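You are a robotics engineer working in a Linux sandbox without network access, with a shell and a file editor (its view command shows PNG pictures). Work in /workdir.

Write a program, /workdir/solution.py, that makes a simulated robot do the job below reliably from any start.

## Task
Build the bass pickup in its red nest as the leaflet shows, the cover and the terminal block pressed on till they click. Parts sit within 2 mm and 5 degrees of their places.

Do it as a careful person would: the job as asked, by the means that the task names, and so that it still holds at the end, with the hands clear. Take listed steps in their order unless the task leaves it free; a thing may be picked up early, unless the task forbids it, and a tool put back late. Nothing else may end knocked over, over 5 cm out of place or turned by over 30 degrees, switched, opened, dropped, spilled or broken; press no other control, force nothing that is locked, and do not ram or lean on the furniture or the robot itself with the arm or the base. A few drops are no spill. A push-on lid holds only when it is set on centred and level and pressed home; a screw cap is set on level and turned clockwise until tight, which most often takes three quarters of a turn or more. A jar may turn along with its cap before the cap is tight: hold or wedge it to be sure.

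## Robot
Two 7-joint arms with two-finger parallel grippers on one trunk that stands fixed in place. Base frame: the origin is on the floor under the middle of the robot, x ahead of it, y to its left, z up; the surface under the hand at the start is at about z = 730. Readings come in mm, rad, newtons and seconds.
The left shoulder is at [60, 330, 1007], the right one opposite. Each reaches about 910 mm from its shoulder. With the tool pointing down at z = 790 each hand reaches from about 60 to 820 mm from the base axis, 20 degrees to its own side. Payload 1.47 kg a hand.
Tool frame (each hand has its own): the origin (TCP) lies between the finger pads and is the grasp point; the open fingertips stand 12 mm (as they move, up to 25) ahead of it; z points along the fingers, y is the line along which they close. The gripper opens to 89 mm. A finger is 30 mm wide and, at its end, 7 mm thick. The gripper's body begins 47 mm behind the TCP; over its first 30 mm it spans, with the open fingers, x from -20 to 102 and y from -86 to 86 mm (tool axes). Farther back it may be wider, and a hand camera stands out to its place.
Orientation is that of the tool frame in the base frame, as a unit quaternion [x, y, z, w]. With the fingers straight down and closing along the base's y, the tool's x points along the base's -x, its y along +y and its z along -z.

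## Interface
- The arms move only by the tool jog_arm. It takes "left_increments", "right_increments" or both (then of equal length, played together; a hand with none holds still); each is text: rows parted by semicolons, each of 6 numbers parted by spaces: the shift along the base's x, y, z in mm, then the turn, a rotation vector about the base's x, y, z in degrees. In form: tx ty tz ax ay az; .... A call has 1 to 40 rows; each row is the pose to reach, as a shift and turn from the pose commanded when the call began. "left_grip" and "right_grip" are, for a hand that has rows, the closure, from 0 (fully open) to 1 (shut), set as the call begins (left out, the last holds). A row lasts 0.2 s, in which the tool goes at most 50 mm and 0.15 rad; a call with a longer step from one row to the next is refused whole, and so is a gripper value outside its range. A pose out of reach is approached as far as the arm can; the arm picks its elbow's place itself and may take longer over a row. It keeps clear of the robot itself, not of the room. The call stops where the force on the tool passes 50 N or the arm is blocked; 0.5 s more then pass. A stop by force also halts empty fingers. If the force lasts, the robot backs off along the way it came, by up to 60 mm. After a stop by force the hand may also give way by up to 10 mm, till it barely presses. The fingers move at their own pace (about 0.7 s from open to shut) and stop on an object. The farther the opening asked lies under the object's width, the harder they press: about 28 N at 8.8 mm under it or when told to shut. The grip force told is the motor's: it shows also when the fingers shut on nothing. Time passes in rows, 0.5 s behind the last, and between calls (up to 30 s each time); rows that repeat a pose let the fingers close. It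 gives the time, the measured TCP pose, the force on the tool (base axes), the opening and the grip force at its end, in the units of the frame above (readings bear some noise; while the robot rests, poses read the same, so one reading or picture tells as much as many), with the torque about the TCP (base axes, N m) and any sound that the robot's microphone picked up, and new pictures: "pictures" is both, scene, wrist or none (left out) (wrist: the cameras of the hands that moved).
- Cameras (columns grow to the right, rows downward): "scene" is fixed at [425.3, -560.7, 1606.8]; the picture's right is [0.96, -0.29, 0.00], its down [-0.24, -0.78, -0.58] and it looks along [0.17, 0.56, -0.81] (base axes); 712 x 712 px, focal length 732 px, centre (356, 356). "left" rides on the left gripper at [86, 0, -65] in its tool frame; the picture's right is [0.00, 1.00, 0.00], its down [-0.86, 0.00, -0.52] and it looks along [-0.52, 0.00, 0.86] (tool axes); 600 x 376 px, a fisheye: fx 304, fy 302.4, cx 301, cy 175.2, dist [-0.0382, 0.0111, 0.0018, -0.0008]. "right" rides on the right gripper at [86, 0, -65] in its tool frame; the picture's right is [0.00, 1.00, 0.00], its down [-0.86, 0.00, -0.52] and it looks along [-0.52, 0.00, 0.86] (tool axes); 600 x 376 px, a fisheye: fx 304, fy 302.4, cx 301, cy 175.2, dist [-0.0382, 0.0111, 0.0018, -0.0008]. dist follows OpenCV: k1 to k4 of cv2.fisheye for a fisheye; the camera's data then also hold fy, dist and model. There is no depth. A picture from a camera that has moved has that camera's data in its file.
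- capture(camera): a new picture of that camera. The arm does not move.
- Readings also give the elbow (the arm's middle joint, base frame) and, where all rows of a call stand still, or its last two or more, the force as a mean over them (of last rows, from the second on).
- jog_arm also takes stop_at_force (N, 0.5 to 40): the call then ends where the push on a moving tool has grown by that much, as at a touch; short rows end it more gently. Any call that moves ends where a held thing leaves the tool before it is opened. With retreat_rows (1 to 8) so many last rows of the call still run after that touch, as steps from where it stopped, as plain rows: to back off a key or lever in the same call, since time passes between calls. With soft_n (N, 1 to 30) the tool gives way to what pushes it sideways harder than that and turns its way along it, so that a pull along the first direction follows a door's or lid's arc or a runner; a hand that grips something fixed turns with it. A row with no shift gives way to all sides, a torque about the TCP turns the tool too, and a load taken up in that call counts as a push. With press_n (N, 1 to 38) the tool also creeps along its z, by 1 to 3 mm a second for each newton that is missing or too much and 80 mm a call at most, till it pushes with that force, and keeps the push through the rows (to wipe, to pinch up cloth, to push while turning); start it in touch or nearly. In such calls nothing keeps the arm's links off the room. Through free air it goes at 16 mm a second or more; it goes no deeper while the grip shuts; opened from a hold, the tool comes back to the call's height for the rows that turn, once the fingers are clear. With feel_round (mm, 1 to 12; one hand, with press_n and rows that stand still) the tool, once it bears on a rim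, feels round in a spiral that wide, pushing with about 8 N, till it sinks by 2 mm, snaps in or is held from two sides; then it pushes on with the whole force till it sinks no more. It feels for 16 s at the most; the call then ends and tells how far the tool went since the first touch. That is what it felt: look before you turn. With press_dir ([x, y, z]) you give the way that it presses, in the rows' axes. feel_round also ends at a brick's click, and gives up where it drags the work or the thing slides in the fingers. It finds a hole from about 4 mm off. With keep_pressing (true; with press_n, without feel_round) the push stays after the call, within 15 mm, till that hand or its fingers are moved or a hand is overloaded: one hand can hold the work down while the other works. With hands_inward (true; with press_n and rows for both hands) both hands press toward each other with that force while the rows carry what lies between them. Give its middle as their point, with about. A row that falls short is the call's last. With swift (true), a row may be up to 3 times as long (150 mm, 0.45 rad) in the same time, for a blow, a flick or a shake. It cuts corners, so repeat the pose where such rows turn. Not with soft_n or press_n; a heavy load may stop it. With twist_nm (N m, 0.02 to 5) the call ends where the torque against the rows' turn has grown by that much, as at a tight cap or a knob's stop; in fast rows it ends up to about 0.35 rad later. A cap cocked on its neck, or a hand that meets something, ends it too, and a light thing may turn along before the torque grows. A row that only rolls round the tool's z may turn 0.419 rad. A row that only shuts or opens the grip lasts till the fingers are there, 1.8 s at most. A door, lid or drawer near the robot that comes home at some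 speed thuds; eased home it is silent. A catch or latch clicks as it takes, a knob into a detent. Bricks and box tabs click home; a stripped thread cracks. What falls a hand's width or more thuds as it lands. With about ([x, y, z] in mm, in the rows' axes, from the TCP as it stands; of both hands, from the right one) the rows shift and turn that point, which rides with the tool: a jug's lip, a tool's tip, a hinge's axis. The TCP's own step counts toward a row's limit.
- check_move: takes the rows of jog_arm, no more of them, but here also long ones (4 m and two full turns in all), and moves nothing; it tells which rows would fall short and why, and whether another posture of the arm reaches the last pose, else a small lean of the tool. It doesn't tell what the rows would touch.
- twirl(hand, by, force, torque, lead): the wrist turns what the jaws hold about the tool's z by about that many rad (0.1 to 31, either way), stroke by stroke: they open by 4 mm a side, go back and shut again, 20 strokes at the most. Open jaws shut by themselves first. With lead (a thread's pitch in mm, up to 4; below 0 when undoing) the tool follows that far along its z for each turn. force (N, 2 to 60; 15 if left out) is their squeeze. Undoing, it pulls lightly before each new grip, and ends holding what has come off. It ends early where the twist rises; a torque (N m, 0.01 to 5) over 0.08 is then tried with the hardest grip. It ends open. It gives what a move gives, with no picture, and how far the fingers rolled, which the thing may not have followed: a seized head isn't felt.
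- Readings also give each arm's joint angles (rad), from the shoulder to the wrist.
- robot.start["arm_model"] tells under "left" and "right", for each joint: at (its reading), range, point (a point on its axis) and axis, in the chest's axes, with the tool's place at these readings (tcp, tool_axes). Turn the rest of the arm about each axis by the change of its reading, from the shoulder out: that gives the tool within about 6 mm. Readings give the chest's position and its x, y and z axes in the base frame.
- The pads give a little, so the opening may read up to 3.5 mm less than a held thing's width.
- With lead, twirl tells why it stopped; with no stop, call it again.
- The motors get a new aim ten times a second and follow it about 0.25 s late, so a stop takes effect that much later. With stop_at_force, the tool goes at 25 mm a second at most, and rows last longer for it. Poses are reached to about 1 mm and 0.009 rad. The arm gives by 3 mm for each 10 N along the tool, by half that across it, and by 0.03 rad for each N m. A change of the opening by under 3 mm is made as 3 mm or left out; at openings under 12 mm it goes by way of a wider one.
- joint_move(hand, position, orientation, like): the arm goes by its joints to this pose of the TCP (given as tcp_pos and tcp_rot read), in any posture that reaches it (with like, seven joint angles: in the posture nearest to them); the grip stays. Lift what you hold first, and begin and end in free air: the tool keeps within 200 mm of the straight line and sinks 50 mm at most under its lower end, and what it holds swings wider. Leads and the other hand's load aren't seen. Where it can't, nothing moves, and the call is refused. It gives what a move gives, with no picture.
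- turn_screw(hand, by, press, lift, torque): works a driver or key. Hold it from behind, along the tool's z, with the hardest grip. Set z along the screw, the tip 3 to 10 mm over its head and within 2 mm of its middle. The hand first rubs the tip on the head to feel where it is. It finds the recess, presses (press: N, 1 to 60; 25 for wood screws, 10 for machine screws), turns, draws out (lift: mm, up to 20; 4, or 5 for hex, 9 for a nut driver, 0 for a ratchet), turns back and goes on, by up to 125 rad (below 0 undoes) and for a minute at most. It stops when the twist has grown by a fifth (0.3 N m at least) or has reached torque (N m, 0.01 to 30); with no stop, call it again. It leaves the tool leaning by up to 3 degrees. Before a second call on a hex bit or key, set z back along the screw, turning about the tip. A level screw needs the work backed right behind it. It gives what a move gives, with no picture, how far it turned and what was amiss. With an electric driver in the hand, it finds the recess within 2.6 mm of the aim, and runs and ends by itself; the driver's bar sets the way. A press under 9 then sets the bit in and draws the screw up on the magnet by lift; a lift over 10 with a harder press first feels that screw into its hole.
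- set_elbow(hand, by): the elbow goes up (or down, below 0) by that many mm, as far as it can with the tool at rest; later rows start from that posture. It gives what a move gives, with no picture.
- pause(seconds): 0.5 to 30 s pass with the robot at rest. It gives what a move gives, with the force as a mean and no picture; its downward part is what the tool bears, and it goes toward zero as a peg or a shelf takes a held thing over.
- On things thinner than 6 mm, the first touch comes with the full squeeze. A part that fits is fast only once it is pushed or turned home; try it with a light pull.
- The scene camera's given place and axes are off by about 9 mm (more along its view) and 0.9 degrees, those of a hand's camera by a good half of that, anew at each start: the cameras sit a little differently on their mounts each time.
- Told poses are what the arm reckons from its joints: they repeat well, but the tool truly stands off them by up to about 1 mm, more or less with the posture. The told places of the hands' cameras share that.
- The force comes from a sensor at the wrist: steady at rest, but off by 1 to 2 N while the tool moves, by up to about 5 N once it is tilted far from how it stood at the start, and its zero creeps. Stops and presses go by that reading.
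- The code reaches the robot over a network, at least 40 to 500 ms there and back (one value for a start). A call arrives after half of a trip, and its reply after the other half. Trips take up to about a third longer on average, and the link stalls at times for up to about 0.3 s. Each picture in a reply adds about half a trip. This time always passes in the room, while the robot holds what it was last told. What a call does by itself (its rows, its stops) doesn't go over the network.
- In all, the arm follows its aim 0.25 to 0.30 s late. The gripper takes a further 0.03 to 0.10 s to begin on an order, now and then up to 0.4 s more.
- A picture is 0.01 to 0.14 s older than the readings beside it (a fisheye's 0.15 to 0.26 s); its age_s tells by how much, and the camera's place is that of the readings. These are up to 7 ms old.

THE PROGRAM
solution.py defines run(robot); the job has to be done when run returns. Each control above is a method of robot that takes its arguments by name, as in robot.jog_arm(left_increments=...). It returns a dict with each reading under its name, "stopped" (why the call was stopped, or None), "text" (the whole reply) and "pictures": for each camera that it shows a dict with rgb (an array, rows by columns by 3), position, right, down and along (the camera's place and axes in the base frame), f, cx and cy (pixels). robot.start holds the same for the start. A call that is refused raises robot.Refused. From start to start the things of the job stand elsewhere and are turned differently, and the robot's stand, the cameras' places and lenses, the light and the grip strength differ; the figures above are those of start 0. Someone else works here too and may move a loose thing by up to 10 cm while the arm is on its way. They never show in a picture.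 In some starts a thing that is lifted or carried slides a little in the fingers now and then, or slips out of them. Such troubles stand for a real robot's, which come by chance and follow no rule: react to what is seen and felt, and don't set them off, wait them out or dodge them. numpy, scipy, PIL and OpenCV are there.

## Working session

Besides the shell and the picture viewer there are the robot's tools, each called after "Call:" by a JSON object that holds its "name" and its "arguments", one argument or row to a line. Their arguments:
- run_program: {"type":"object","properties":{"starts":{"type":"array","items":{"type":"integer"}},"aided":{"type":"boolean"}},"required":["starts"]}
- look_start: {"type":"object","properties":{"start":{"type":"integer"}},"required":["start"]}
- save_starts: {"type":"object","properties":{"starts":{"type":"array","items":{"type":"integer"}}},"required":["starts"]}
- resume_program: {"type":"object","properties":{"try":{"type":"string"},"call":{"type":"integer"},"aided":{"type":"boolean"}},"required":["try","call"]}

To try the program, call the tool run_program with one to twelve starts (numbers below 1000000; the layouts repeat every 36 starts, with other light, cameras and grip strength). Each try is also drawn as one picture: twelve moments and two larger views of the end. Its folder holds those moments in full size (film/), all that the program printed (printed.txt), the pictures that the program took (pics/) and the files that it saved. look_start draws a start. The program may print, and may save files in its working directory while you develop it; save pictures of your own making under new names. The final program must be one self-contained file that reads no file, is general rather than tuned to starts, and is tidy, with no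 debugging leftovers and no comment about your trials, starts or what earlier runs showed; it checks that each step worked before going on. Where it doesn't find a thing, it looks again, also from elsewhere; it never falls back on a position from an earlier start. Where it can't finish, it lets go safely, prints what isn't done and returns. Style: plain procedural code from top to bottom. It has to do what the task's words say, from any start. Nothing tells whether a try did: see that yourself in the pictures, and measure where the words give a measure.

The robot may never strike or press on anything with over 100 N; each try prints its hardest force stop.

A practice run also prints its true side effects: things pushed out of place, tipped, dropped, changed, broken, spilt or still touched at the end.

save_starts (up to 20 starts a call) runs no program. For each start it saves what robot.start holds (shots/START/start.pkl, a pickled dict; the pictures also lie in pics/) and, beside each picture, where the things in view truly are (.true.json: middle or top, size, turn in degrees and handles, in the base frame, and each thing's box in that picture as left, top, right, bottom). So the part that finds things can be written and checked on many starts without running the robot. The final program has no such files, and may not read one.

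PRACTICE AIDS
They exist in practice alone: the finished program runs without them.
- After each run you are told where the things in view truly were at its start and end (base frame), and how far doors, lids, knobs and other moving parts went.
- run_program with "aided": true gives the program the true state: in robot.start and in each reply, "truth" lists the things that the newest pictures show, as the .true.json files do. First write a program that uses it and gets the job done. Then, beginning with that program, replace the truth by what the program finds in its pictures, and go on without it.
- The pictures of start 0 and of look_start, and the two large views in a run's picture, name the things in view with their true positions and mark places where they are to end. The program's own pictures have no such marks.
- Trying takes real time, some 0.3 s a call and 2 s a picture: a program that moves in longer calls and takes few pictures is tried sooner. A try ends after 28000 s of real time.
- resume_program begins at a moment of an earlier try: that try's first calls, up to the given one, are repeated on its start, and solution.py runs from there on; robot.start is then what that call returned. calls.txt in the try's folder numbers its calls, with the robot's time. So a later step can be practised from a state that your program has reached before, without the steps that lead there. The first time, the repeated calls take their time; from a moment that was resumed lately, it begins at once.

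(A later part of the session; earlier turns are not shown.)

```bash
cd /workdir && cat src/c_motion.py; cat dbg.py
```

```text
# ---------------------------------------------------------------- what is known

HANDS = ("right", "left")
SIDE = {"left": 1, "right": -1}
DOWN = turn(Y, 180)
MOUNT = frame((86.2, 0, -65), np.array([[0, 1, 0], [-0.8563, 0, -0.5165], [-0.5165, 0, 0.8563]]).T)
ELBOW_OUT = [-1.0, 1.5, 2.0, 1.96, -1.3, 1.95, -2.1]
FULL_OPEN = 89.0
ELBOW_ROOM = 695.0    # how far to the side of the nest an elbow may go, for the room's wall

session = {}    # the robot, and the hand that is at work
arms = {}       # for each hand: its last readings and its camera's calibration
bench = {}      # the nest, the mat and the fixed things around them
loose = {}      # for each kind, the poses of the parts that lie about
fitted = {}     # for each part that is in, its pose on the baseplate (the baseplate's on the nest)


def pose_in_nest(name):
    on_nest = bench["nest"] @ fitted.get("baseplate", SEATS["baseplate"])
    return on_nest if name == "baseplate" else on_nest @ fitted[name]


def missing():
    return [name for name in SEATS if name not in fitted]


def assembly(berths={}):
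    """Boxes for the nest and all that is in it, some kinds with a berth around them."""
    boxes = moved(bench["nest"], SOLIDS["nest"])
    for name in fitted:
        boxes += moved(pose_in_nest(name), SOLIDS[kind_of(name)], berths.get(kind_of(name), 0) * (X + Y))
    return boxes


def others(kind, but):
    """The poses of the loose parts of a kind, except for one that lies at that pose."""
    return [pose for pose in loose[kind] if but is None or not np.allclose(pose[:2, 3], but[:2, 3])]


def obstacles(but=None):
    """Boxes for all that a hand could hit, except the loose part at that pose."""
    if "racks" not in bench:
        return [box(650, 0, 600, 800, 900, 1400)]
    boxes = bench["floors"] + bench["leaflet"] + bench["racks"] + assembly({"pole": 0.7, "cover": 3.5})
    boxes += moved(bench["nest"], SOLIDS["nest"][:1], (1.5, 1.5, 0))
    for kind in loose:
        boxes += [solid for pose in others(kind, but) for solid in moved(pose, SOLIDS[kind], (2.5, 2.5, 1.0))]
    return boxes


# ---------------------------------------------------------------- the arms

def fingertip(width):
    """How far the fingertips stand ahead of the TCP at an opening."""
    return np.sqrt(55 ** 2 - (width / 2 - 9) ** 2) - 29.6


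def hand_boxes(narrow, wide):
    """Boxes, in the tool's frame, for all that the hand fills between two openings."""
    tip = fingertip(np.clip(18, narrow, wide))
    boxes = [box(0, 0, -47, tip - 40, 40, wide + 72), box(0, 0, -77, -47, 42, 172), box(82, 0, -110, -47, 44, 50),
             box(0, 0, -140, -77, 90, 130), box(0, 0, -200, -140, 160, 160), box(0, 0, -320, -200, 220, 220)]
    inner = narrow / 2 + 0.3
    for outer, back, front in ((wide / 2 + 7.6, tip - 16.5, tip), (wide / 2 + 12.6, tip - 40, tip - 16)):
        boxes += [box(0, s * (inner + outer) / 2, back, front, 30, outer - inner) for s in (1, -1)]
    return boxes


def to_shoulder(hand, tools):
    """From the wrist to the shoulder, for one tool frame or a stack of them."""
    return np.array([60, 330 * SIDE[hand], 1007]) - (tools[..., :3, 3] - 246.8 * tools[..., :3, 2])


def to_elbow(hand, tools, outward):
    """From the wrist to the elbow, when that share of the arm's bend points out to the side."""
    way = to_shoulder(hand, tools)
    bend = np.sqrt(np.maximum(361 ** 2 - np.sum(way ** 2, -1, keepdims=True) / 4, 0))
    return 0.55 * way + outward * bend * SIDE[hand] * unit(np.cross(way, Z))


def side_room(hand, tools):
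    """How much farther out to the side the elbow, the wrist and the hand could go."""
    wrist = 330 - SIDE[hand] * to_shoulder(hand, tools)[..., 1]
    out = np.max([wrist + SIDE[hand] * to_elbow(hand, tools, 0.92)[..., 1], wrist + 20,
                  SIDE[hand] * tools[..., 1, 3] + 70], 0)
    return ELBOW_ROOM + (SIDE[hand] * bench["nest"][1, 3] if "nest" in bench else -145) - out


def wrist_angle(hand, tools):
    """The angle (degrees) that the last joint would take, with the elbow held out to the side."""
    elbow = to_elbow(hand, tools, 0.8)
    seen = np.arctan2(np.sum(elbow * tools[..., :3, 1], -1), np.sum(elbow * tools[..., :3, 0], -1))
    return (SIDE[hand] * np.degrees(seen) + 10.6) % 360 - 180


def strain(hand, tools):
    """How awkward tool frames are for an arm: zero at ease, infinite out of reach."""
    way = to_shoulder(hand, tools)
    span = np.linalg.norm(way, axis=-1)
    along = np.sum(way * tools[..., :3, 2], -1)
    stretch = np.hypot(along, np.sqrt(span ** 2 - along ** 2) - 76)
    wrist, room = np.abs(wrist_angle(hand, tools)), side_room(hand, tools)
    across = -SIDE[hand] * tools[..., 1, 3]
    cost = sum(np.maximum(excess, 0) ** 2 for excess in (
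        (stretch - 615) / 20, (wrist - 130) / 15, (along / span - 0.3) / 0.2, (380 - span) / 40,
        (20 - room) / 12, (across - 180) / 25))
    beyond = (stretch > 641) | (wrist > 158) | (along > 0.65 * span) | (span < 300) | (room < 0) | (across > 230)
    return np.where(beyond | (tools[..., 2, 2] > -0.53), np.inf, cost)


def note(reply):
    """Take over a reply's readings, and return a view for each hand camera's picture in it."""
    views = {}
    session["clicks"] += any(word in str(reply.get("heard")) for word in ("click", "snap"))
    for hand, arm in arms.items():
        arm.update(told=frame(reply[hand + "_tcp_pos"], Rotation.from_quat(reply[hand + "_tcp_rot"]).as_matrix()),
                   width=reply[hand + "_width"], squeeze=reply[hand + "_gripper_force"],
                   force=np.array(reply[hand + "_force"]), wrist=np.degrees(reply[hand + "_joint angles"][6]))
        picture = reply["pictures"].get(hand)
        if picture:
            views[hand] = {"hand": hand, "told": arm["told"], "width": arm["width"], "rgb": picture["rgb"],
                           "light": (picture["rgb"].astype(np.float32) / 255) ** 2.2,
                           "fx": picture["f"], "fy": picture["fy"], "cx": picture["cx"], "cy": picture["cy"],
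                           "dist": list(picture["dist"])}
    return views


def tool(hand):
    return frame(arms[hand]["offset"]) @ arms[hand]["told"]


def aim(hand):
    """The pose that a hand was last told to take. The tool stands within a millimetre of it."""
    return frame(arms[hand]["offset"]) @ arms[hand]["aim"]


def settle(hand, sent=None):
    """Keep track of a hand's aim: the pose that it was sent to, drawn toward the readings."""
    arm = arms[hand]
    arm["aim"] = arm["told"]
    if sent is not None:
        way, swing = (sent - tool(hand))[:3, 3], turn_between(tool(hand), sent)
        if np.linalg.norm(way) < 2 and np.linalg.norm(swing) < 1.5:
            arm["aim"] = frame(arm["told"][:3, 3] + 0.75 * way, (turn(swing, 0.75) @ arm["told"])[:3, :3])


def raised(pose, height, up=Z):
    return frame(height * up) @ pose


def between(start, goal, step=45.0):
    """Frames on the straight, shortest way to a goal, each within one row of the last."""
    way, swing = goal[:3, 3] - start[:3, 3], turn_between(start, goal)
    count = max(1, int(np.ceil(max(np.linalg.norm(way) / step, np.linalg.norm(swing) / 8))))
    return [frame(start[:3, 3] + way * k / count, (turn(swing, k / count) @ start)[:3, :3])
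            for k in range(1, count + 1)]


def rows_text(start, frames):
    rows = [np.r_[pose[:3, 3] - start[:3, 3], turn_between(start, pose)] for pose in frames]
    return "; ".join(" ".join(f"{value:.3f}" for value in row) for row in rows)


def jog(hand, frames, opening=None, look=False, **options):
    """Move a hand through frames. Returns the reply, with the view under "view" if one was asked for."""
    frames = list(frames) + [frames[-1]] * (2 if look else 0)
    if opening is not None:
        options[hand + "_grip"] = float(np.clip(1 - opening / FULL_OPEN, 0, 1))
    while True:
        frames = [pose for here, there in zip([aim(hand), *frames], frames) for pose in between(here, there, 48)]
        rows, frames = frames[:40], frames[40:]
        options[hand + "_increments"] = rows_text(aim(hand), rows)
        reply = session["robot"].jog_arm(pictures="wrist" if look and not frames else "none", **options)
        reply["view"] = note(reply).get(hand)
        settle(hand, None if reply["stopped"] or "press_n" in options else rows[-1])
        if not frames or reply["stopped"]:
            return reply


def route(hand, start, goal, wrist):
    """Frames from start to goal, with the hand turning the way round that its wrist allows."""
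    swing = np.cross(start[:3, 2], goal[:3, 2])
    swing = unit(swing) * np.degrees(np.arctan2(np.linalg.norm(swing), start[:3, 2] @ goal[:3, 2]))
    twist = heading((turn(swing, 1) @ start)[:3, :3].T @ goal[:3, 0])
    twist += 360 * round((SIDE[hand] * (wrist - wrist_angle(hand, goal)) - twist) / 360)
    way = goal[:3, 3] - start[:3, 3]
    count = int(max(np.linalg.norm(way) / 40, (abs(twist) + np.linalg.norm(swing)) / 7.9)) + 1
    return np.array([frame(start[:3, 3] + way * part, (turn(swing, part) @ start @ turn(Z, twist * part))[:3, :3])
                     for part in np.arange(count + 1) / count])


def safe_route(hand, goal, boxes):
    """A route that rises over all in its way, and swerves toward the robot round what is too tall."""
    start = aim(hand)
    straight = route(hand, start, goal, arms[hand]["wrist"])
    boxes, around = moved(frame(), boxes, 5.0), obstacles()
    choices = []
    for swerve in (0, 40, 80, 130):
        path = straight.copy()
        path[:, 0, 3] -= swerve * np.sin(np.linspace(0, np.pi, len(path))) ** 0.5
        needed = path[:, 2, 3] + lift_needed(path, boxes, around) + 6
        needed = ndimage.maximum_filter1d(np.maximum(needed, path[:, 2, 3]), 3, mode="nearest")
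        path[:, 2, 3] = np.minimum(np.maximum.accumulate(needed), np.maximum.accumulate(needed[::-1])[::-1])
        excess = path[:, 2, 3].max() - straight[:, 2, 3].max()
        choices.append((max(excess - 60, 0) + 0.1 * swerve + 20 * np.isinf(strain(hand, path)).sum(), path))
        if choices[-1][0] <= 0.1 * swerve:
            break
    path = min(choices, key=lambda choice: choice[0])[1]
    frames = between(start, path[0], 15) + [path[0]] if path[0][2, 3] > start[2, 3] + 0.5 else []
    for here, there in zip(path[:-1], path[1:]):
        frames += between(here, there)
    return frames + (between(path[-1], goal, 20) if path[-1][2, 3] > goal[2, 3] + 0.01 else [])


def travel(hand, goal, opening=None, load=(), look=False):
    """Bring a hand to a goal through free air, after the other hand has made room. It stops if its load falls."""
    other = session.get("hand")
    session["hand"] = hand
    if other not in (None, hand):
        park(other)
    width = arms[hand]["width"]
    boxes = hand_boxes(*sorted((width, width if opening is None else opening))) + list(load)
    for _ in range(3):
        reply = jog(hand, safe_route(hand, goal, boxes), opening, look)
        if not reply["stopped"] or (load and arms[hand]["width"] < width - 2.5):
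            return reply
        jog(hand, between(aim(hand), frame((-15, 0, 35)) @ aim(hand), 10))
    raise RuntimeError(reply["stopped"])


def park(hand):
    """Take an empty hand out to its own side, turning it only as far as needed."""
    goals = np.array([shift(x, y * SIDE[hand], 950) @ turn(Z, yaw) @ DOWN
                      for x, y, yaw in product(range(420, 681, 65), (470, 440), range(0, 360, 15))])
    turning = np.abs(wrist_angle(hand, goals) - arms[hand]["wrist"])
    goal = goals[np.argmin(strain(hand, goals) + turning / 40 + goals[:, 0, 3] / 150 - np.abs(goals[:, 1, 3]) / 50)]
    width = arms[hand]["width"]
    jog(hand, safe_route(hand, goal, hand_boxes(width, width)))


def viewpoint(hands, point, distance, sights=(Z,), yaw=None):
    """The hand and the tool frame that best see a point from one of these directions, and from about that yaw."""
    choices = []
    for hand in hands:
        across = unit(np.cross(Z, to_shoulder(hand, frame(point))))
        for tilt, angle, aside in product((0, 10, 20, 30, 40), range(0, 360, 15), (0, -22, 22)):
            pose = turn(across, tilt) @ turn(Z, angle) @ DOWN
            aim = pose @ MOUNT @ turn(X, 4) @ turn(Y, aside) @ shift(z=distance)
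            pose[:3, 3] = point - aim[:3, 3]
            off = np.degrees(np.arccos(np.clip(np.max(unit(sights) @ -aim[:3, 2]), -1, 1)))
            away = (np.linalg.norm(turn_between(tool(hand), pose)) / 150 if yaw is None
                    else abs((angle - yaw + 180) % 360 - 180) / 20)
            choices.append((strain(hand, pose) + tilt / 10 + abs(aside) / 12 + (off / 22) ** 2 + away
                            + (0 if hand == session.get("hand") else 1), hand, pose))
    costs, hands, poses = map(np.array, zip(*choices))
    costs += sum(1.5 * hidden(point, (poses @ MOUNT)[:, :3, 3] + aside * Y, bench["leaflet"]) for aside in (-45, 0, 45))
    costs[lift_needed(poses, hand_boxes(12, FULL_OPEN), obstacles()) >= -12] = np.inf
    return (str(hands[costs.argmin()]), poses[costs.argmin()]) if np.isfinite(costs.min()) else (None, None)


def get_ready(robot):
    """Take the first readings and swing both elbows out, which lets each hand cross the middle."""
    for known in (session, arms, bench, loose, fitted):
        known.clear()
    session.update(robot=robot, failed=[], askew=[], clicks=0)
    for hand in HANDS:
        arms[hand] = {"offset": np.zeros(3), "mount": MOUNT}
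    note(robot.start)
    for hand, place in (("right", [480, -370, 980]), ("left", [540, 200, 980])):
        note(robot.joint_move(hand=hand, position=place, orientation=[0, 1, 0, 0], like=ELBOW_OUT))
        settle(hand)


def survey_pose(hand, x, y, z):
    """The tool frame that has a hand's camera look down on the bench from that place."""
    pose = turn(Z, 90 * SIDE[hand]) @ turn(Y, 15) @ DOWN
    pose[:3, 3] = np.array([x, y, z]) - (pose @ MOUNT)[:3, 3]
    return pose


# ---- development logging
import pickle, copy, time as _time, traceback
np.set_printoptions(precision=2, suppress=True, linewidth=220)
LOG = []; ST = {'t': 0, 'n': 0, 'truth': None, 'call': 0, 'out': None, 'flags': []}
def _six(P): return np.r_[P[:3, 3], turn_between(frame(), P)]
def _p(*a):
    if ST['out'] is None: ST['out'] = open('log.txt', 'w')
    print('%6.1f c%d' % (ST['t'], ST['call']), *a, flush=True, file=ST['out'])
_note = note
def note(reply):
    V = _note(reply)
    ST['t'] = reply.get('time_s', 0)
    if reply is not session['robot'].start: ST['call'] += 1
    if reply.get('truth'): ST['truth'] = reply['truth']
    extra = {k[-28:]: reply[k] for k in reply if any(w in k for w in ('sound', 'heard', 'reach', 'micro', 'first touch'))}
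    stop = str(reply.get('stopped') or '').split(': ', 1)[-1].split(';')[0].replace('the force on the tool changed by as much as was asked', '')
    if stop or extra:
        h = session.get('hand'); _p('   !', stop[:110], str(extra)[:200] if extra else '', 'F', arms[h]['force'] if h else '', 'w', arms[h]['width'] if h else '')
    for v in V.values(): v['id'] = ST['call']; v['truth'] = reply.get('truth'); v['time'] = ST['t']; v['sum'] = int(v['rgb'].sum())
    ST['reply'] = reply
    if 'left_elbow' in reply and reply['left_elbow'][1] > ST.get('elbow', (0,))[0]: ST['elbow'] = (reply['left_elbow'][1], ST['call'])
    return V
def _slim(a):
    if isinstance(a, dict) and 'rgb' in a: return {k: a[k] for k in a if k not in ('rgb', 'light', 'colours')}
    if isinstance(a, (list, tuple)) and a and isinstance(a[0], dict): return [_slim(x) for x in a]
    return a
def _wrap(fn, show=None, keeping=False):
    if fn not in globals(): return
    f = globals()[fn]
    def g(*a, **k):
        keep = keeping is True or (keeping and k.get(keeping))
        if keep: state = copy.deepcopy((arms, {k: v for k, v in bench.items() if k != 'bare'}, loose, fitted, [_slim(x) for x in a]))
        r = f(*a, **k)
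        if keep: LOG.append({'fn': fn, 'state': state, 'result': r, 't': ST['t'], 'call': ST['call'], 'hand': session.get('hand')})
        if fn == 'map_parts': LOG[-1]['bare'] = bench['bare'].astype(np.uint8); LOG[-1]['loose'] = copy.deepcopy(loose); LOG[-1]['racks'] = copy.deepcopy(bench['racks'])
        if show:
            try: s = show(r, *a, **({} if fn != 'judge' else k))
            except Exception as e: s = 'show failed %r' % e
            if s: _p(fn, s)
        return r
    globals()[fn] = g
def _tilt(P): return np.degrees(np.arcsin(P[2, 0]))
_wrap('calibrate', lambda r, h, *a: '%s %s %.2f %s' % (h, _six(r[0]), r[1], _six(inverse(MOUNT) @ arms[h]['mount'])))
_wrap('map_parts', lambda r, *a: ' '.join('%s:%s' % (k, ','.join(str(p[:3, 3].round().astype(int)) + ('L' if roll_of(p) else '') for p in v)) for k, v in loose.items()), True)
_wrap('examine', lambda r, v, k, g: '%s #%d ' % (k, v['id']) + ('NONE' if r is None else '%s d%s lean %.0f' % (r[:3, 3], (r - g)[:3, 3], lean(r[:3, 2]))), True)
_wrap('plan', lambda r, n, p: '' if r else '%s NONE at %s' % (n, _six(p)), True)
_wrap('take', lambda r, k, p, m: '%s %s tilt %.0f cost %.1f drop %.1f open %.0f seat %s w %.1f %s' % (k, m['hand'], _tilt(m['take']), m['cost'], m['drop'], m['opening'], m['seat'], arms[m['hand']]['width'], 'FAILED' if r is None else ''), True)
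def _sh(r, v, k, held, *a):
    ST['part'] = view_tool(v) @ r[0]
    return '%s #%d %s %.2f' % (k, v['id'], _six(inverse(held) @ r[0]), r[1])
_wrap('sight_held', _sh, True)
def _ss(r, v, n, hid):
    s = '   d%s' % _six(inverse(seat_of(n)) @ r)
    if ST.get('part') is not None:
        q = max(r @ spins_of(kind_of(n)), key=lambda p: np.sum(p[:3, :3] * ST['part'][:3, :3])); s += ' err %s' % _six(inverse(q) @ ST['part']); ST['part'] = None
    return s
_wrap('sight_seat', _ss, True)
_wrap('sight_fitted', lambda r, v, n: '%s #%d %s %.2f' % (n, v[-1]['id'], _six(r[0]), r[1]), True)
_wrap('lower', lambda r, h, g, *a: '%s left %s F %s' % ('touch' if r['stopped'] else 'free', (tool(h) - g)[:3, 3], arms[h]['force']))
_wrap('set_opening', lambda r, h, o: 'shut to %.1f' % arms[h]['width'] if o == 0 else '')
_wrap('feel_top', lambda r, k, p, m: 'NONE' if r is None else '%.1f' % (r - m['take'])[2, 3])
_wrap('feel_in', lambda r, n, m, g: '%s %s %s drop %.1f' % (n, r, (tool(m['hand']) - g)[:3, 3], m['drop']))
_ease = ease_off
def ease_off(h, i):
    f = arms[h]['force'] - i; _ease(h, i)
    if np.hypot(*f[:2]) > 2.2: _p('ease', f, arms[h]['force'] - i)
_wrap('press_home', lambda r, n: '%s %s' % (n, r))
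_wrap('insert', lambda r, n, *a: '' if r == 'in' else '%s %s' % (n, r))
_wrap('set_down', lambda r, k, *a: '%s %s' % (k, r))
_wrap('install', lambda r, n: '%s %s ==========' % (n, r))
_wrap('in_the_way', lambda r, n, p: '%s: %s' % (n, r))
_wrap('search_near', lambda r, k, *a: '%s %s %s' % (k, r, _six(loose[k][0]) if r else ''))
_wrap('check', lambda r, n: '' if r else n + ' NOT SEATED')
_wrap('judge', lambda r, v, k, *a, **kw: ('%s %s %.2f' % (k, _six(r[1]), r[0])) if kw.get('fallen') else '', 'fallen')
_wrap('candidates', None, True)
_wrap('plan_push', lambda r, k, p: '%s %s: %s' % (k, p[:3, 3], r and (r[0], r[1][:3, 3].round(), (r[2] - r[1])[:2, 3].round())), True)
_run = run
def run(robot):
    t0 = _time.process_time()
    try: _run(robot)
    except Exception:
        _p(traceback.format_exc()); print('CRASH', traceback.format_exc()[-80:])
    _p('cpu %.0f' % (_time.process_time() - t0), 'elbow', ST.get('elbow'), 'nest', bench['nest'][:3, 3] if 'nest' in bench else None)
    try:
        r = robot.capture(camera='scene'); LOG.append({'fn': 'end', 'truth': r.get('truth'), 'nest': bench.get('nest')})
    except Exception as e: _p('capture', e)
    pickle.dump(LOG, open('log.pkl', 'wb'))
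```

```bash
cd /workdir && sed -n 1,360p src/d_vision.py
```

```text
# ---------------------------------------------------------------- colours

# log(red / green) and log(blue / green), counted from those of the mat
COLOURS = {"mat": (0, 0), "wood": (0.57, -0.33), "grey": (0.43, -0.01), "green": (-0.07, -0.35),
           "cream": (0.47, -0.17), "orange": (0.95, -0.52), "red": (1.38, -0.14)}
USUAL_SHARE = {"baseplate": 0.5, "spacer": 0.55, "magnet": 0.55, "cream": 0.85, "black": 0.55,
               "pole": 0.5, "cover": 0.65, "block": 0.6}
# Wood and steel shade into cream where they shine: "pale" counts cream in part.
WOOD, STEEL = "wood pale", "grey pale"
COLOUR_OF = {"baseplate": "green", "spacer": WOOD, "magnet": STEEL, "cream": "cream orange",
             "black": "grey orange", "pole": STEEL, "cover": STEEL, "block": "orange"}


def chroma(rgb):
    logs = np.log(cv2.GaussianBlur(rgb.astype(np.float32), (0, 0), 0.7) + 8)
    return logs[..., [0, 2]] - logs[..., 1:2]


def mat_tint(views):
    """The mat's colour as this camera sees it."""
    values = np.concatenate([chroma(view["rgb"])[::3, ::3].reshape(-1, 2) for view in views])
    tint = np.array([-0.42, 0.0])
    for radius in (0.25, 0.15, 0.1):
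        tint = np.median(values[np.linalg.norm(values - tint, axis=1) < radius], 0)
    return tint


def colour_map(view, colours):
    """For each pixel, how surely it has one of these colours."""
    if "colours" not in view:
        values = chroma(view["rgb"]) - arms[view["hand"]]["tint"].astype(np.float32)
        misses = np.array([np.sum((values - np.float32(centre)) ** 2, -1) for centre in COLOURS.values()])
        weights = np.exp((misses.min(0) - misses) / (2 * 0.07 ** 2))
        view["colours"] = dict(zip(COLOURS, np.uint8(255 * weights / weights.sum(0))))
        view["colours"]["pale"] = np.uint8(0.6 * view["colours"]["cream"])
    return sum(view["colours"][name] / np.float32(255) for name in colours.split())


# ---------------------------------------------------------------- fitting edge models to pictures

def view_tool(view):
    return frame(arms[view["hand"]]["offset"]) @ view["told"]


def camera(view):
    return view_tool(view) @ arms[view["hand"]]["mount"]


def finger_shadows(width, grow=1.5):
    """Boxes, in the tool's frame, for what of the gripper can hide a thing from its camera."""
    tip, gap = fingertip(width), max(width / 2 - 7, min(width / 2 - 0.75, 5))
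    boxes = [box(0, 0, -90, -55, 60, 150)]
    for s in (1, -1):
        boxes += [box(0, s * (width / 2 + 3.8 + grow / 2), tip - 18, tip + grow, 30 + 2 * grow, 7.6 + 2 * grow),
                  box(0, s * (width / 2 + 6.3 + grow / 2), tip - 42, tip - 15, 30 + 2 * grow, 12.6 + 2 * grow),
                  box(0, s * (gap + 23), tip - 90, tip - 38, 40, 46)]
    return boxes


def finger_edges(width):
    tip, half = fingertip(width), width / 2
    return np.vstack([piece for s in (1, -1) for piece in (
        edge((15, s * (half + 7.6), tip - 15), (15, s * (half + 7.6), tip - 4), X, X, 1),
        edge((13.5, s * (half + 2.5), tip), (13.5, s * (half + 5.2), tip), X, X, 0.4),
        edge((-10, s * half, tip - 1.8), (10, s * half, tip - 1.8), X, X, 1.5),
        edge((-14.75, s * half, tip - 20), (-14.75, s * half, tip - 6), X, X, 1.5))])


def edge_places(model, pose):
    """Places and directions of a model's samples, for a pose in the camera's frame."""
    points, tangents = carry(pose, model[:, :3]), model[:, 3:6] @ pose[:3, :3].T
    return points + model[:, 12:] * unit(np.cross(tangents, points)), tangents


def in_picture(view, points):
    pixels = to_pixels(view, points)
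    height, width = view["rgb"].shape[:2]
    return ((pixels > 4) & (pixels < (width - 5, height - 5))).all(-1) & (unit(points)[..., 2] > 0.53)


def visible_edges(view, model, pose, boxes, outline=False):
    """The samples that show in a view; with outline, only those on the thing's silhouette."""
    points, _ = edge_places(model, pose)
    facing = np.sum(model[:, 6:12].reshape(-1, 2, 3) @ pose[:3, :3].T * -unit(points)[:, None], -1)
    shown = (facing.max(1) > 0.05) & in_picture(view, points) & ~hidden(np.zeros(3), points, boxes)
    return model[shown & (facing.min(1) < 0.1)] if outline else model[shown]


def edge_normals(view, model, pose):
    """The samples' pixels, and the unit normals of their edges there, pointing out of the thing."""
    points, tangents = edge_places(model, pose)
    pixels = to_pixels(view, points)
    along = unit(to_pixels(view, points + 0.1 * tangents) - pixels)
    normals = np.stack([-along[:, 1], along[:, 0]], 1)
    outward = (model[:, 6:9] + model[:, 9:12]) @ pose[:3, :3].T + points - carry(pose, model[:, :3])
    signs = np.sum((to_pixels(view, points + 0.1 * outward) - pixels) * normals, 1)
    return pixels, np.where(signs[:, None] < 0, -normals, normals)


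def seek_edges(view, model, pose, reach, colour):
    """Where the picture's edge lies nearest to each sample: pixels, normals and weights.

    With a colour, the edge sought is where that colour ends."""
    pixels, normals = edge_normals(view, model, pose)
    steps = np.arange(-reach - 2.5, reach + 2.51, 0.5)
    sideways = np.arange(-1.5, 1.6)[:, None] * (normals[:, None, ::-1] * (1, -1))
    grid = (pixels[:, None] + steps[:, None] * normals[:, None])[:, :, None] + sideways[:, None]
    profile = sample(view["light"] if colour is None else colour_map(view, colour), grid).mean(2)
    slope = 2 * ndimage.gaussian_filter1d(profile, 1.3, axis=1, order=1, mode="nearest")
    if colour is None:
        slope = np.linalg.norm(slope, axis=2)
        strength = 116 * slope / (profile.mean(2) + 0.004) ** 0.55
    else:
        slope = np.maximum(-slope, 0)
        strength = 70 * slope
    peaks = (slope >= np.roll(slope, -1, 1)) & (slope > np.roll(slope, 1, 1)) & (np.abs(steps) <= reach + 0.25)
    merit = np.where(peaks, strength / (strength + 10) * np.exp(-(steps / reach) ** 2), 0)
    rows, best = np.arange(len(model)), np.clip(merit.argmax(1), 1, len(steps) - 2)
    before, at, after = (slope[rows, best + k] for k in (-1, 0, 1))
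    found = steps[best] + 0.5 * np.clip(0.5 * (before - after) / (before - 2 * at + after - 1e-12), -0.5, 0.5)
    power = np.where(merit.max(1) > 0, strength[rows, best] ** 2, 0)
    return pixels + found[:, None] * normals, normals, power / (power + 36)


def solve(scene, spread, reaches, colour=None, start=None):
    """The numbers that lay a scene's models on their pictures' edges, and the share of edges met.

    scene(numbers) lists (view, model, pose, hiding boxes), the last two in the camera's frame.
    Each number is expected within its spread of zero."""
    spread = np.asarray(spread, float)
    numbers, free = np.zeros(len(spread)) if start is None else start.copy(), np.flatnonzero(spread)
    for reach in reaches:
        items = scene(numbers)
        models = [visible_edges(view, model, pose, boxes, colour is not None) for view, model, pose, boxes in items]
        if sum(map(len, models)) < 8:
            return numbers, 0.0
        found = [seek_edges(item[0], model, item[2], reach, colour) for item, model in zip(items, models)]
        targets, normals, weights = (np.concatenate(parts) for parts in zip(*found))
        trials = [numbers] + [numbers + 1e-3 * np.eye(len(spread))[k] for k in free]
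        pixels = np.array([np.concatenate([to_pixels(item[0], edge_places(model, item[2])[0])
                                           for item, model in zip(scene(trial), models)]) for trial in trials])
        misses = np.sum((pixels - targets) * normals, -1)
        slopes, step = (misses[1:] - misses[0]).T / 1e-3, np.zeros(len(free))
        for k in range(8):
            trust = weights / (1 + ((misses[0] + slopes @ step) / max(0.3, 0.6 * reach / (1 + k))) ** 2)
            step = -np.linalg.solve(slopes.T @ (slopes * trust[:, None]) + np.diag(spread[free] ** -2.0),
                                    slopes.T @ (trust * misses[0]) + numbers[free] / spread[free] ** 2)
        numbers[free] += step
    return numbers, float(np.mean(weights * np.exp(-((misses[0] + slopes @ step) / 0.8) ** 2)))


def best_of(fits):
    return max(fits, key=lambda result: result[1])


def fit(views, model, pose, spread, reaches=(3, 2, 1.5), colour=None, hiders=(), start=None):
    """A model's pose, refined on pictures within the spread (mm, degrees, own axes), and the share of edges met."""
    backs = [inverse(camera(view)) for view in views]
    boxes = [moved(back @ view_tool(view), finger_shadows(view["width"])) + moved(back, hiders)
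             for view, back in zip(views, backs)]
    if start is not None:
        step = inverse(pose) @ start
        start = np.r_[step[:3, 3], turn_between(frame(), step)]

    def scene(six):
        trial = pose @ nudge(six)
        return [(view, model, back @ trial, hiding) for view, back, hiding in zip(views, backs, boxes)]

    numbers, share = solve(scene, spread, reaches, colour, start)
    return pose @ nudge(numbers), share


# ---------------------------------------------------------------- searching the bench by colour

def level_grid(region, level, step):
    """Points over a region (x from, x to, y from, y to)."""
    xs, ys = np.meshgrid(np.arange(*region[:2], step), np.arange(*region[2:], step), indexing="ij")
    return np.stack([xs, ys, np.full(xs.shape, level)], -1).astype(np.float32)


def open_pixels(view, known):
    """For each pixel, whether it shows something else than the fingers and the known boxes."""
    clear = np.zeros(view["rgb"].shape[:2], np.uint8)
    cv2.circle(clear, (int(view["cx"]), int(view["cy"])), int(view["fx"]), 1, -1)
    clear[[0, 1, -2, -1]] = clear[:, [0, 1, -2, -1]] = 0
    boxes = moved(view_tool(view), finger_shadows(view["width"], 2.0)) + list(known)
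    for centre, half in moved(inverse(camera(view)), boxes):
        for outline in to_pixels(view, carry(centre, CUBE_FACES * half)):
            cv2.fillPoly(clear, [outline.round().astype(np.int32)], 0)
    return clear.astype(np.float32)


def plan_view(views, colour, grid, known=()):
    """The share of a colour at each point of a grid, over all views, and how well each point is seen."""
    total, seen = np.zeros(grid.shape[:2], np.float32), np.zeros(grid.shape[:2], np.float32)
    for view in views:
        back = inverse(camera(view)).astype(np.float32)
        points = np.float32(grid) @ back[:3, :3].T + back[:3, 3]
        clear = open_pixels(view, known)
        both = sample(np.dstack([clear, clear * colour_map(view, colour)]), to_pixels(view, points))
        weight = (300 * float(camera(view)[2, 3] - grid[0, 0, 2]) / np.einsum("ijk,ijk->ij", points, points)) ** 2
        seen += weight * both[..., 0]
        total += weight * both[..., 1]
    return total / (seen + 1e-3), seen


def stencil(length, width, yaw, step):
    """A kernel that rewards a colour inside a footprint, and counts it against the bands around it."""
    radius = int((np.hypot(length, width) / 2 + 12) / step)
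    xs, ys = np.mgrid[-radius:radius + 1, -radius:radius + 1] * step
    along, across = np.abs(carry(turn(Z, -yaw), np.stack([xs, ys, 0 * xs], -1))[..., :2]).transpose(2, 0, 1)
    if length == width:
        along = across = np.hypot(xs, ys)
    gap = 2.0 + 0.06 * width
    beyond, beside = along - length / 2, across - width / 2
    inside = (beyond <= -1) & (beside <= -1)
    sides = (beside > gap) & (beside <= gap + 4) & ((length == width) | (beyond < 0))
    ends = (beyond > gap) & (beyond <= gap + 4) & ((length == width) | (beside < 0))
    return np.float32(inside / inside.sum() - 0.7 * sides / sides.sum() - 0.6 * ends / ends.sum())


def match(views, colour, footprint, grid, count=1, known=(), allowed=True):
    """The best places on a grid for a footprint of that colour: a list of (score, frame)."""
    length, width = footprint
    share, _ = plan_view(views, colour, grid, known)
    best, yaws = np.full(share.shape, -9, np.float32), np.zeros(share.shape, np.float32)
    for yaw in [0] if length == width else np.arange(0, 180, 7.5 if length > 3 * width else 15):
        score = cv2.filter2D(share, -1, stencil(length, width, yaw, grid[1, 0, 0] - grid[0, 0, 0]),
                             borderType=cv2.BORDER_CONSTANT)
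        yaws[score > best] = yaw
        best = np.maximum(best, score)
    best, found = np.where(allowed, best, -9), []
    for _ in range(count):
        i, j = np.unravel_index(best.argmax(), best.shape)
        found.append((float(best[i, j]), frame(grid[i, j]) @ turn(Z, yaws[i, j])))
        near = np.s_[max(i - 80, 0):i + 80, max(j - 80, 0):j + 80]
        local = np.abs(carry(inverse(found[-1][1]), grid[near]))
        best[near][(local[..., 0] < 0.5 * length + 6) & (local[..., 1] < 0.5 * width + 6)] = -9
    return found


# ---------------------------------------------------------------- the cameras, the nest and its surroundings

WORK, TABLE = (310, 960, -640, 620), 730.0


def rough_nest(views):
    score, pose = match(views, "red", (176, 90), level_grid(WORK, TABLE + MAT_HEIGHT + NEST_HEIGHT, 3.0))[0]
    return pose if score > 0.5 else None


def rough_mount(views):
    """The shift of a camera on its mount that lays the open fingers' edges on those in its pictures."""
    shade = np.mean([np.log(view["light"].mean(2) + 0.01) for view in views], 0)
    contrast = np.hypot(*np.gradient(cv2.GaussianBlur(shade, (0, 0), 1.2)))
    across, along = np.arange(-13.5, 14, 0.75), np.arange(-24, 25, 1.5)
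    shifts = np.array(list(product(across, across, along)), np.float32)
    points = np.float32(carry(inverse(MOUNT), finger_edges(views[0]["width"])[::3, :3]))
    return shifts[np.sqrt(sample(contrast, to_pixels(views[0], points - shifts[:, None]))).mean(1).argmax()]


def calibrate(hand, views, nest):
    """Fit a camera's mount to its fingers and to the nest in its last two views. Returns the nest and its share."""
    def unpack(numbers):
        return MOUNT @ nudge(numbers[:6]), nest @ nudge(np.r_[numbers[6:9], 0, 0, numbers[9]])

    def scene(numbers, model):
        mount, pose = unpack(numbers)
        back = inverse(mount)
        items = [(view, model, back @ inverse(view["told"]) @ pose, moved(back, finger_shadows(view["width"], 4)))
                 for view in views]
        return items + [(view, finger_edges(view["width"]), back, []) for view in views if model is not body]

    body = np.vstack([rim(0, 0, -1.9, 176, 90, 6, step=4), rim(0, 0, -NEST_HEIGHT, 176, 90, 6, face=-Z, step=4)])
    numbers, views = np.r_[rough_mount(views), np.zeros(7)], views[-2:]
    numbers, _ = solve(lambda trial: scene(trial, body), [0] * 6 + [9, 9, 0, 4], (16, 12, 8, 5, 3), "red", numbers)
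    arms[hand]["mount"], nest = unpack(numbers)
    label = level_grid((66, 84, -43, -36), 0, 1.0)
    nest = min([nest, nest @ turn(Z, 180)], key=lambda pose: plan_view(views, "red", carry(pose, label))[0].mean())
    nest = nest @ shift(2)
    starts = [np.r_[numbers[:6], x, y, 0, 0] for x, y in ((0, 0), (2, 0), (-2, 0), (0, 2), (0, -2))]
    numbers, share = best_of(solve(lambda trial: scene(trial, EDGES["nest"]), [4, 4, 7, 0.6, 0.6, 0.6, 9, 9, 3, 4],
                                   (4, 4, 3, 3, 2, 1.5, 1.5), start=start) for start in starts)
    arms[hand]["mount"], nest = unpack(numbers)
    return nest, share


def rectangle_box(points, low, high, grow):
    (x, y), (length, width), yaw = cv2.minAreaRect(points[:, :2].astype(np.float32))
    return shift(x, y, (low + high) / 2) @ turn(Z, yaw), np.array([length + grow, width + grow, high - low]) / 2


def patches(mask, least):
    """The connected patches of a mask with at least that many points, the largest first."""
    _, labels, stats, _ = cv2.connectedComponentsWithStats(mask.astype(np.uint8))
    areas = stats[1:, cv2.CC_STAT_AREA]
    return [labels == k + 1 for k in np.argsort(-areas) if areas[k] >= least]


def on_mat(points, margin=0.0):
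    centre, half = bench["mat"]
    return (np.abs(carry(inverse(centre), points))[..., :2] < half[:2] - margin).all(-1)


def over_nest(points, margin=0.0):
    return (np.abs(carry(inverse(bench["nest"]), points) + 2 * X)[..., :2] < (88 + margin, 45 + margin)).all(-1)


def floor_under(points, margin=0.0):
    return bench["nest"][2, 3] - NEST_HEIGHT - MAT_HEIGHT * ~on_mat(points, margin)


def sinks_by(kind, pose):
    """How deep a part at a pose would at least be in the table, the mat or the nest."""
    longest = np.eye(3)[np.argmax(SIZE[kind])] * np.ptp(SIZE[kind])
    spine = carry(pose, np.linspace(-0.45, 0.45, 7)[:, None] * longest)
    return min(SIZE[kind]) / 2 - min(np.min(spine[:, 2] - floor_under(spine, 12)), gap_to(spine, assembly()[:1]).min())


def bare_around(points):
    """How far (mm) the mat was seen to be bare around points."""
    return sample(bench["bare"], (points[..., 1::-1] - (WORK[2], WORK[0])) / 2)


def map_bench(views):
    """Find the mat, its bare places and the leaflet that stands on it."""
    level = bench["nest"][2, 3] - NEST_HEIGHT
    grid = level_grid(WORK, level, 2.0)
    share, seen = plan_view(views, "mat", grid)
    mat = grid[patches(ndimage.binary_opening(share > 0.5, iterations=2), 1)[0]]
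    bench["mat"] = rectangle_box(mat, level - MAT_HEIGHT, level, 4)
    bench["floors"] = [box(650, 0, level - 200, level - MAT_HEIGHT, 1400, 2400),
                       rectangle_box(mat, level - MAT_HEIGHT, level, 11)]
    bench["bare"] = np.float32(2 * ndimage.distance_transform_edt(share > 0.6))
    bench["leaflet"], bench["racks"] = [], []
    behind = (share < 0.5) & (seen > 0.02) & (grid[..., 0] > bench["nest"][0, 3] + 70) & on_mat(grid)
    for sheet in patches(cv2.morphologyEx(behind.astype(np.uint8), cv2.MORPH_OPEN, np.ones((45, 45))), 1)[:1]:
        foot = grid[sheet][grid[sheet][:, 0] < grid[sheet][:, 0].min() + 15]
        stand = shift(foot[:, 0].min() - 3, (foot[:, 1].min() + foot[:, 1].max()) / 2, level)
        stand[1, 3] = fit(views, EDGES["leaflet"], stand, [4, 5, 0, 0, 2, 0], (5, 4, 3, 2))[0][1, 3]
        bench["leaflet"] = moved(stand, SOLIDS["leaflet"])


def map_racks(views):
    """Find the low wooden racks on the mat. A bar that lies above the mat hides its two rests."""
    level = bench["nest"][2, 3] - NEST_HEIGHT
    grid = level_grid(WORK, level + REST_HEIGHT, 2.0)
    share, _ = plan_view(views, WOOD, grid, known_boxes(1.5))
    wood = ndimage.binary_closing((share > 0.45) & on_mat(grid, 25), iterations=2)
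    bench["racks"] = [rectangle_box(grid[patch], level, level + REST_HEIGHT, 4) for patch in patches(wood, 8)]
    for kind in BARS:
        rests = [box(end * 18.6, 0, -3 - REST_HEIGHT, -3, 9, SIZE[kind][1] + 9) for end in (1, -1)]
        for pose in loose[kind]:
            bench["racks"] += moved(pose, rests) if pose[2, 3] > level + REST_HEIGHT else []


# ---------------------------------------------------------------- finding the parts
```

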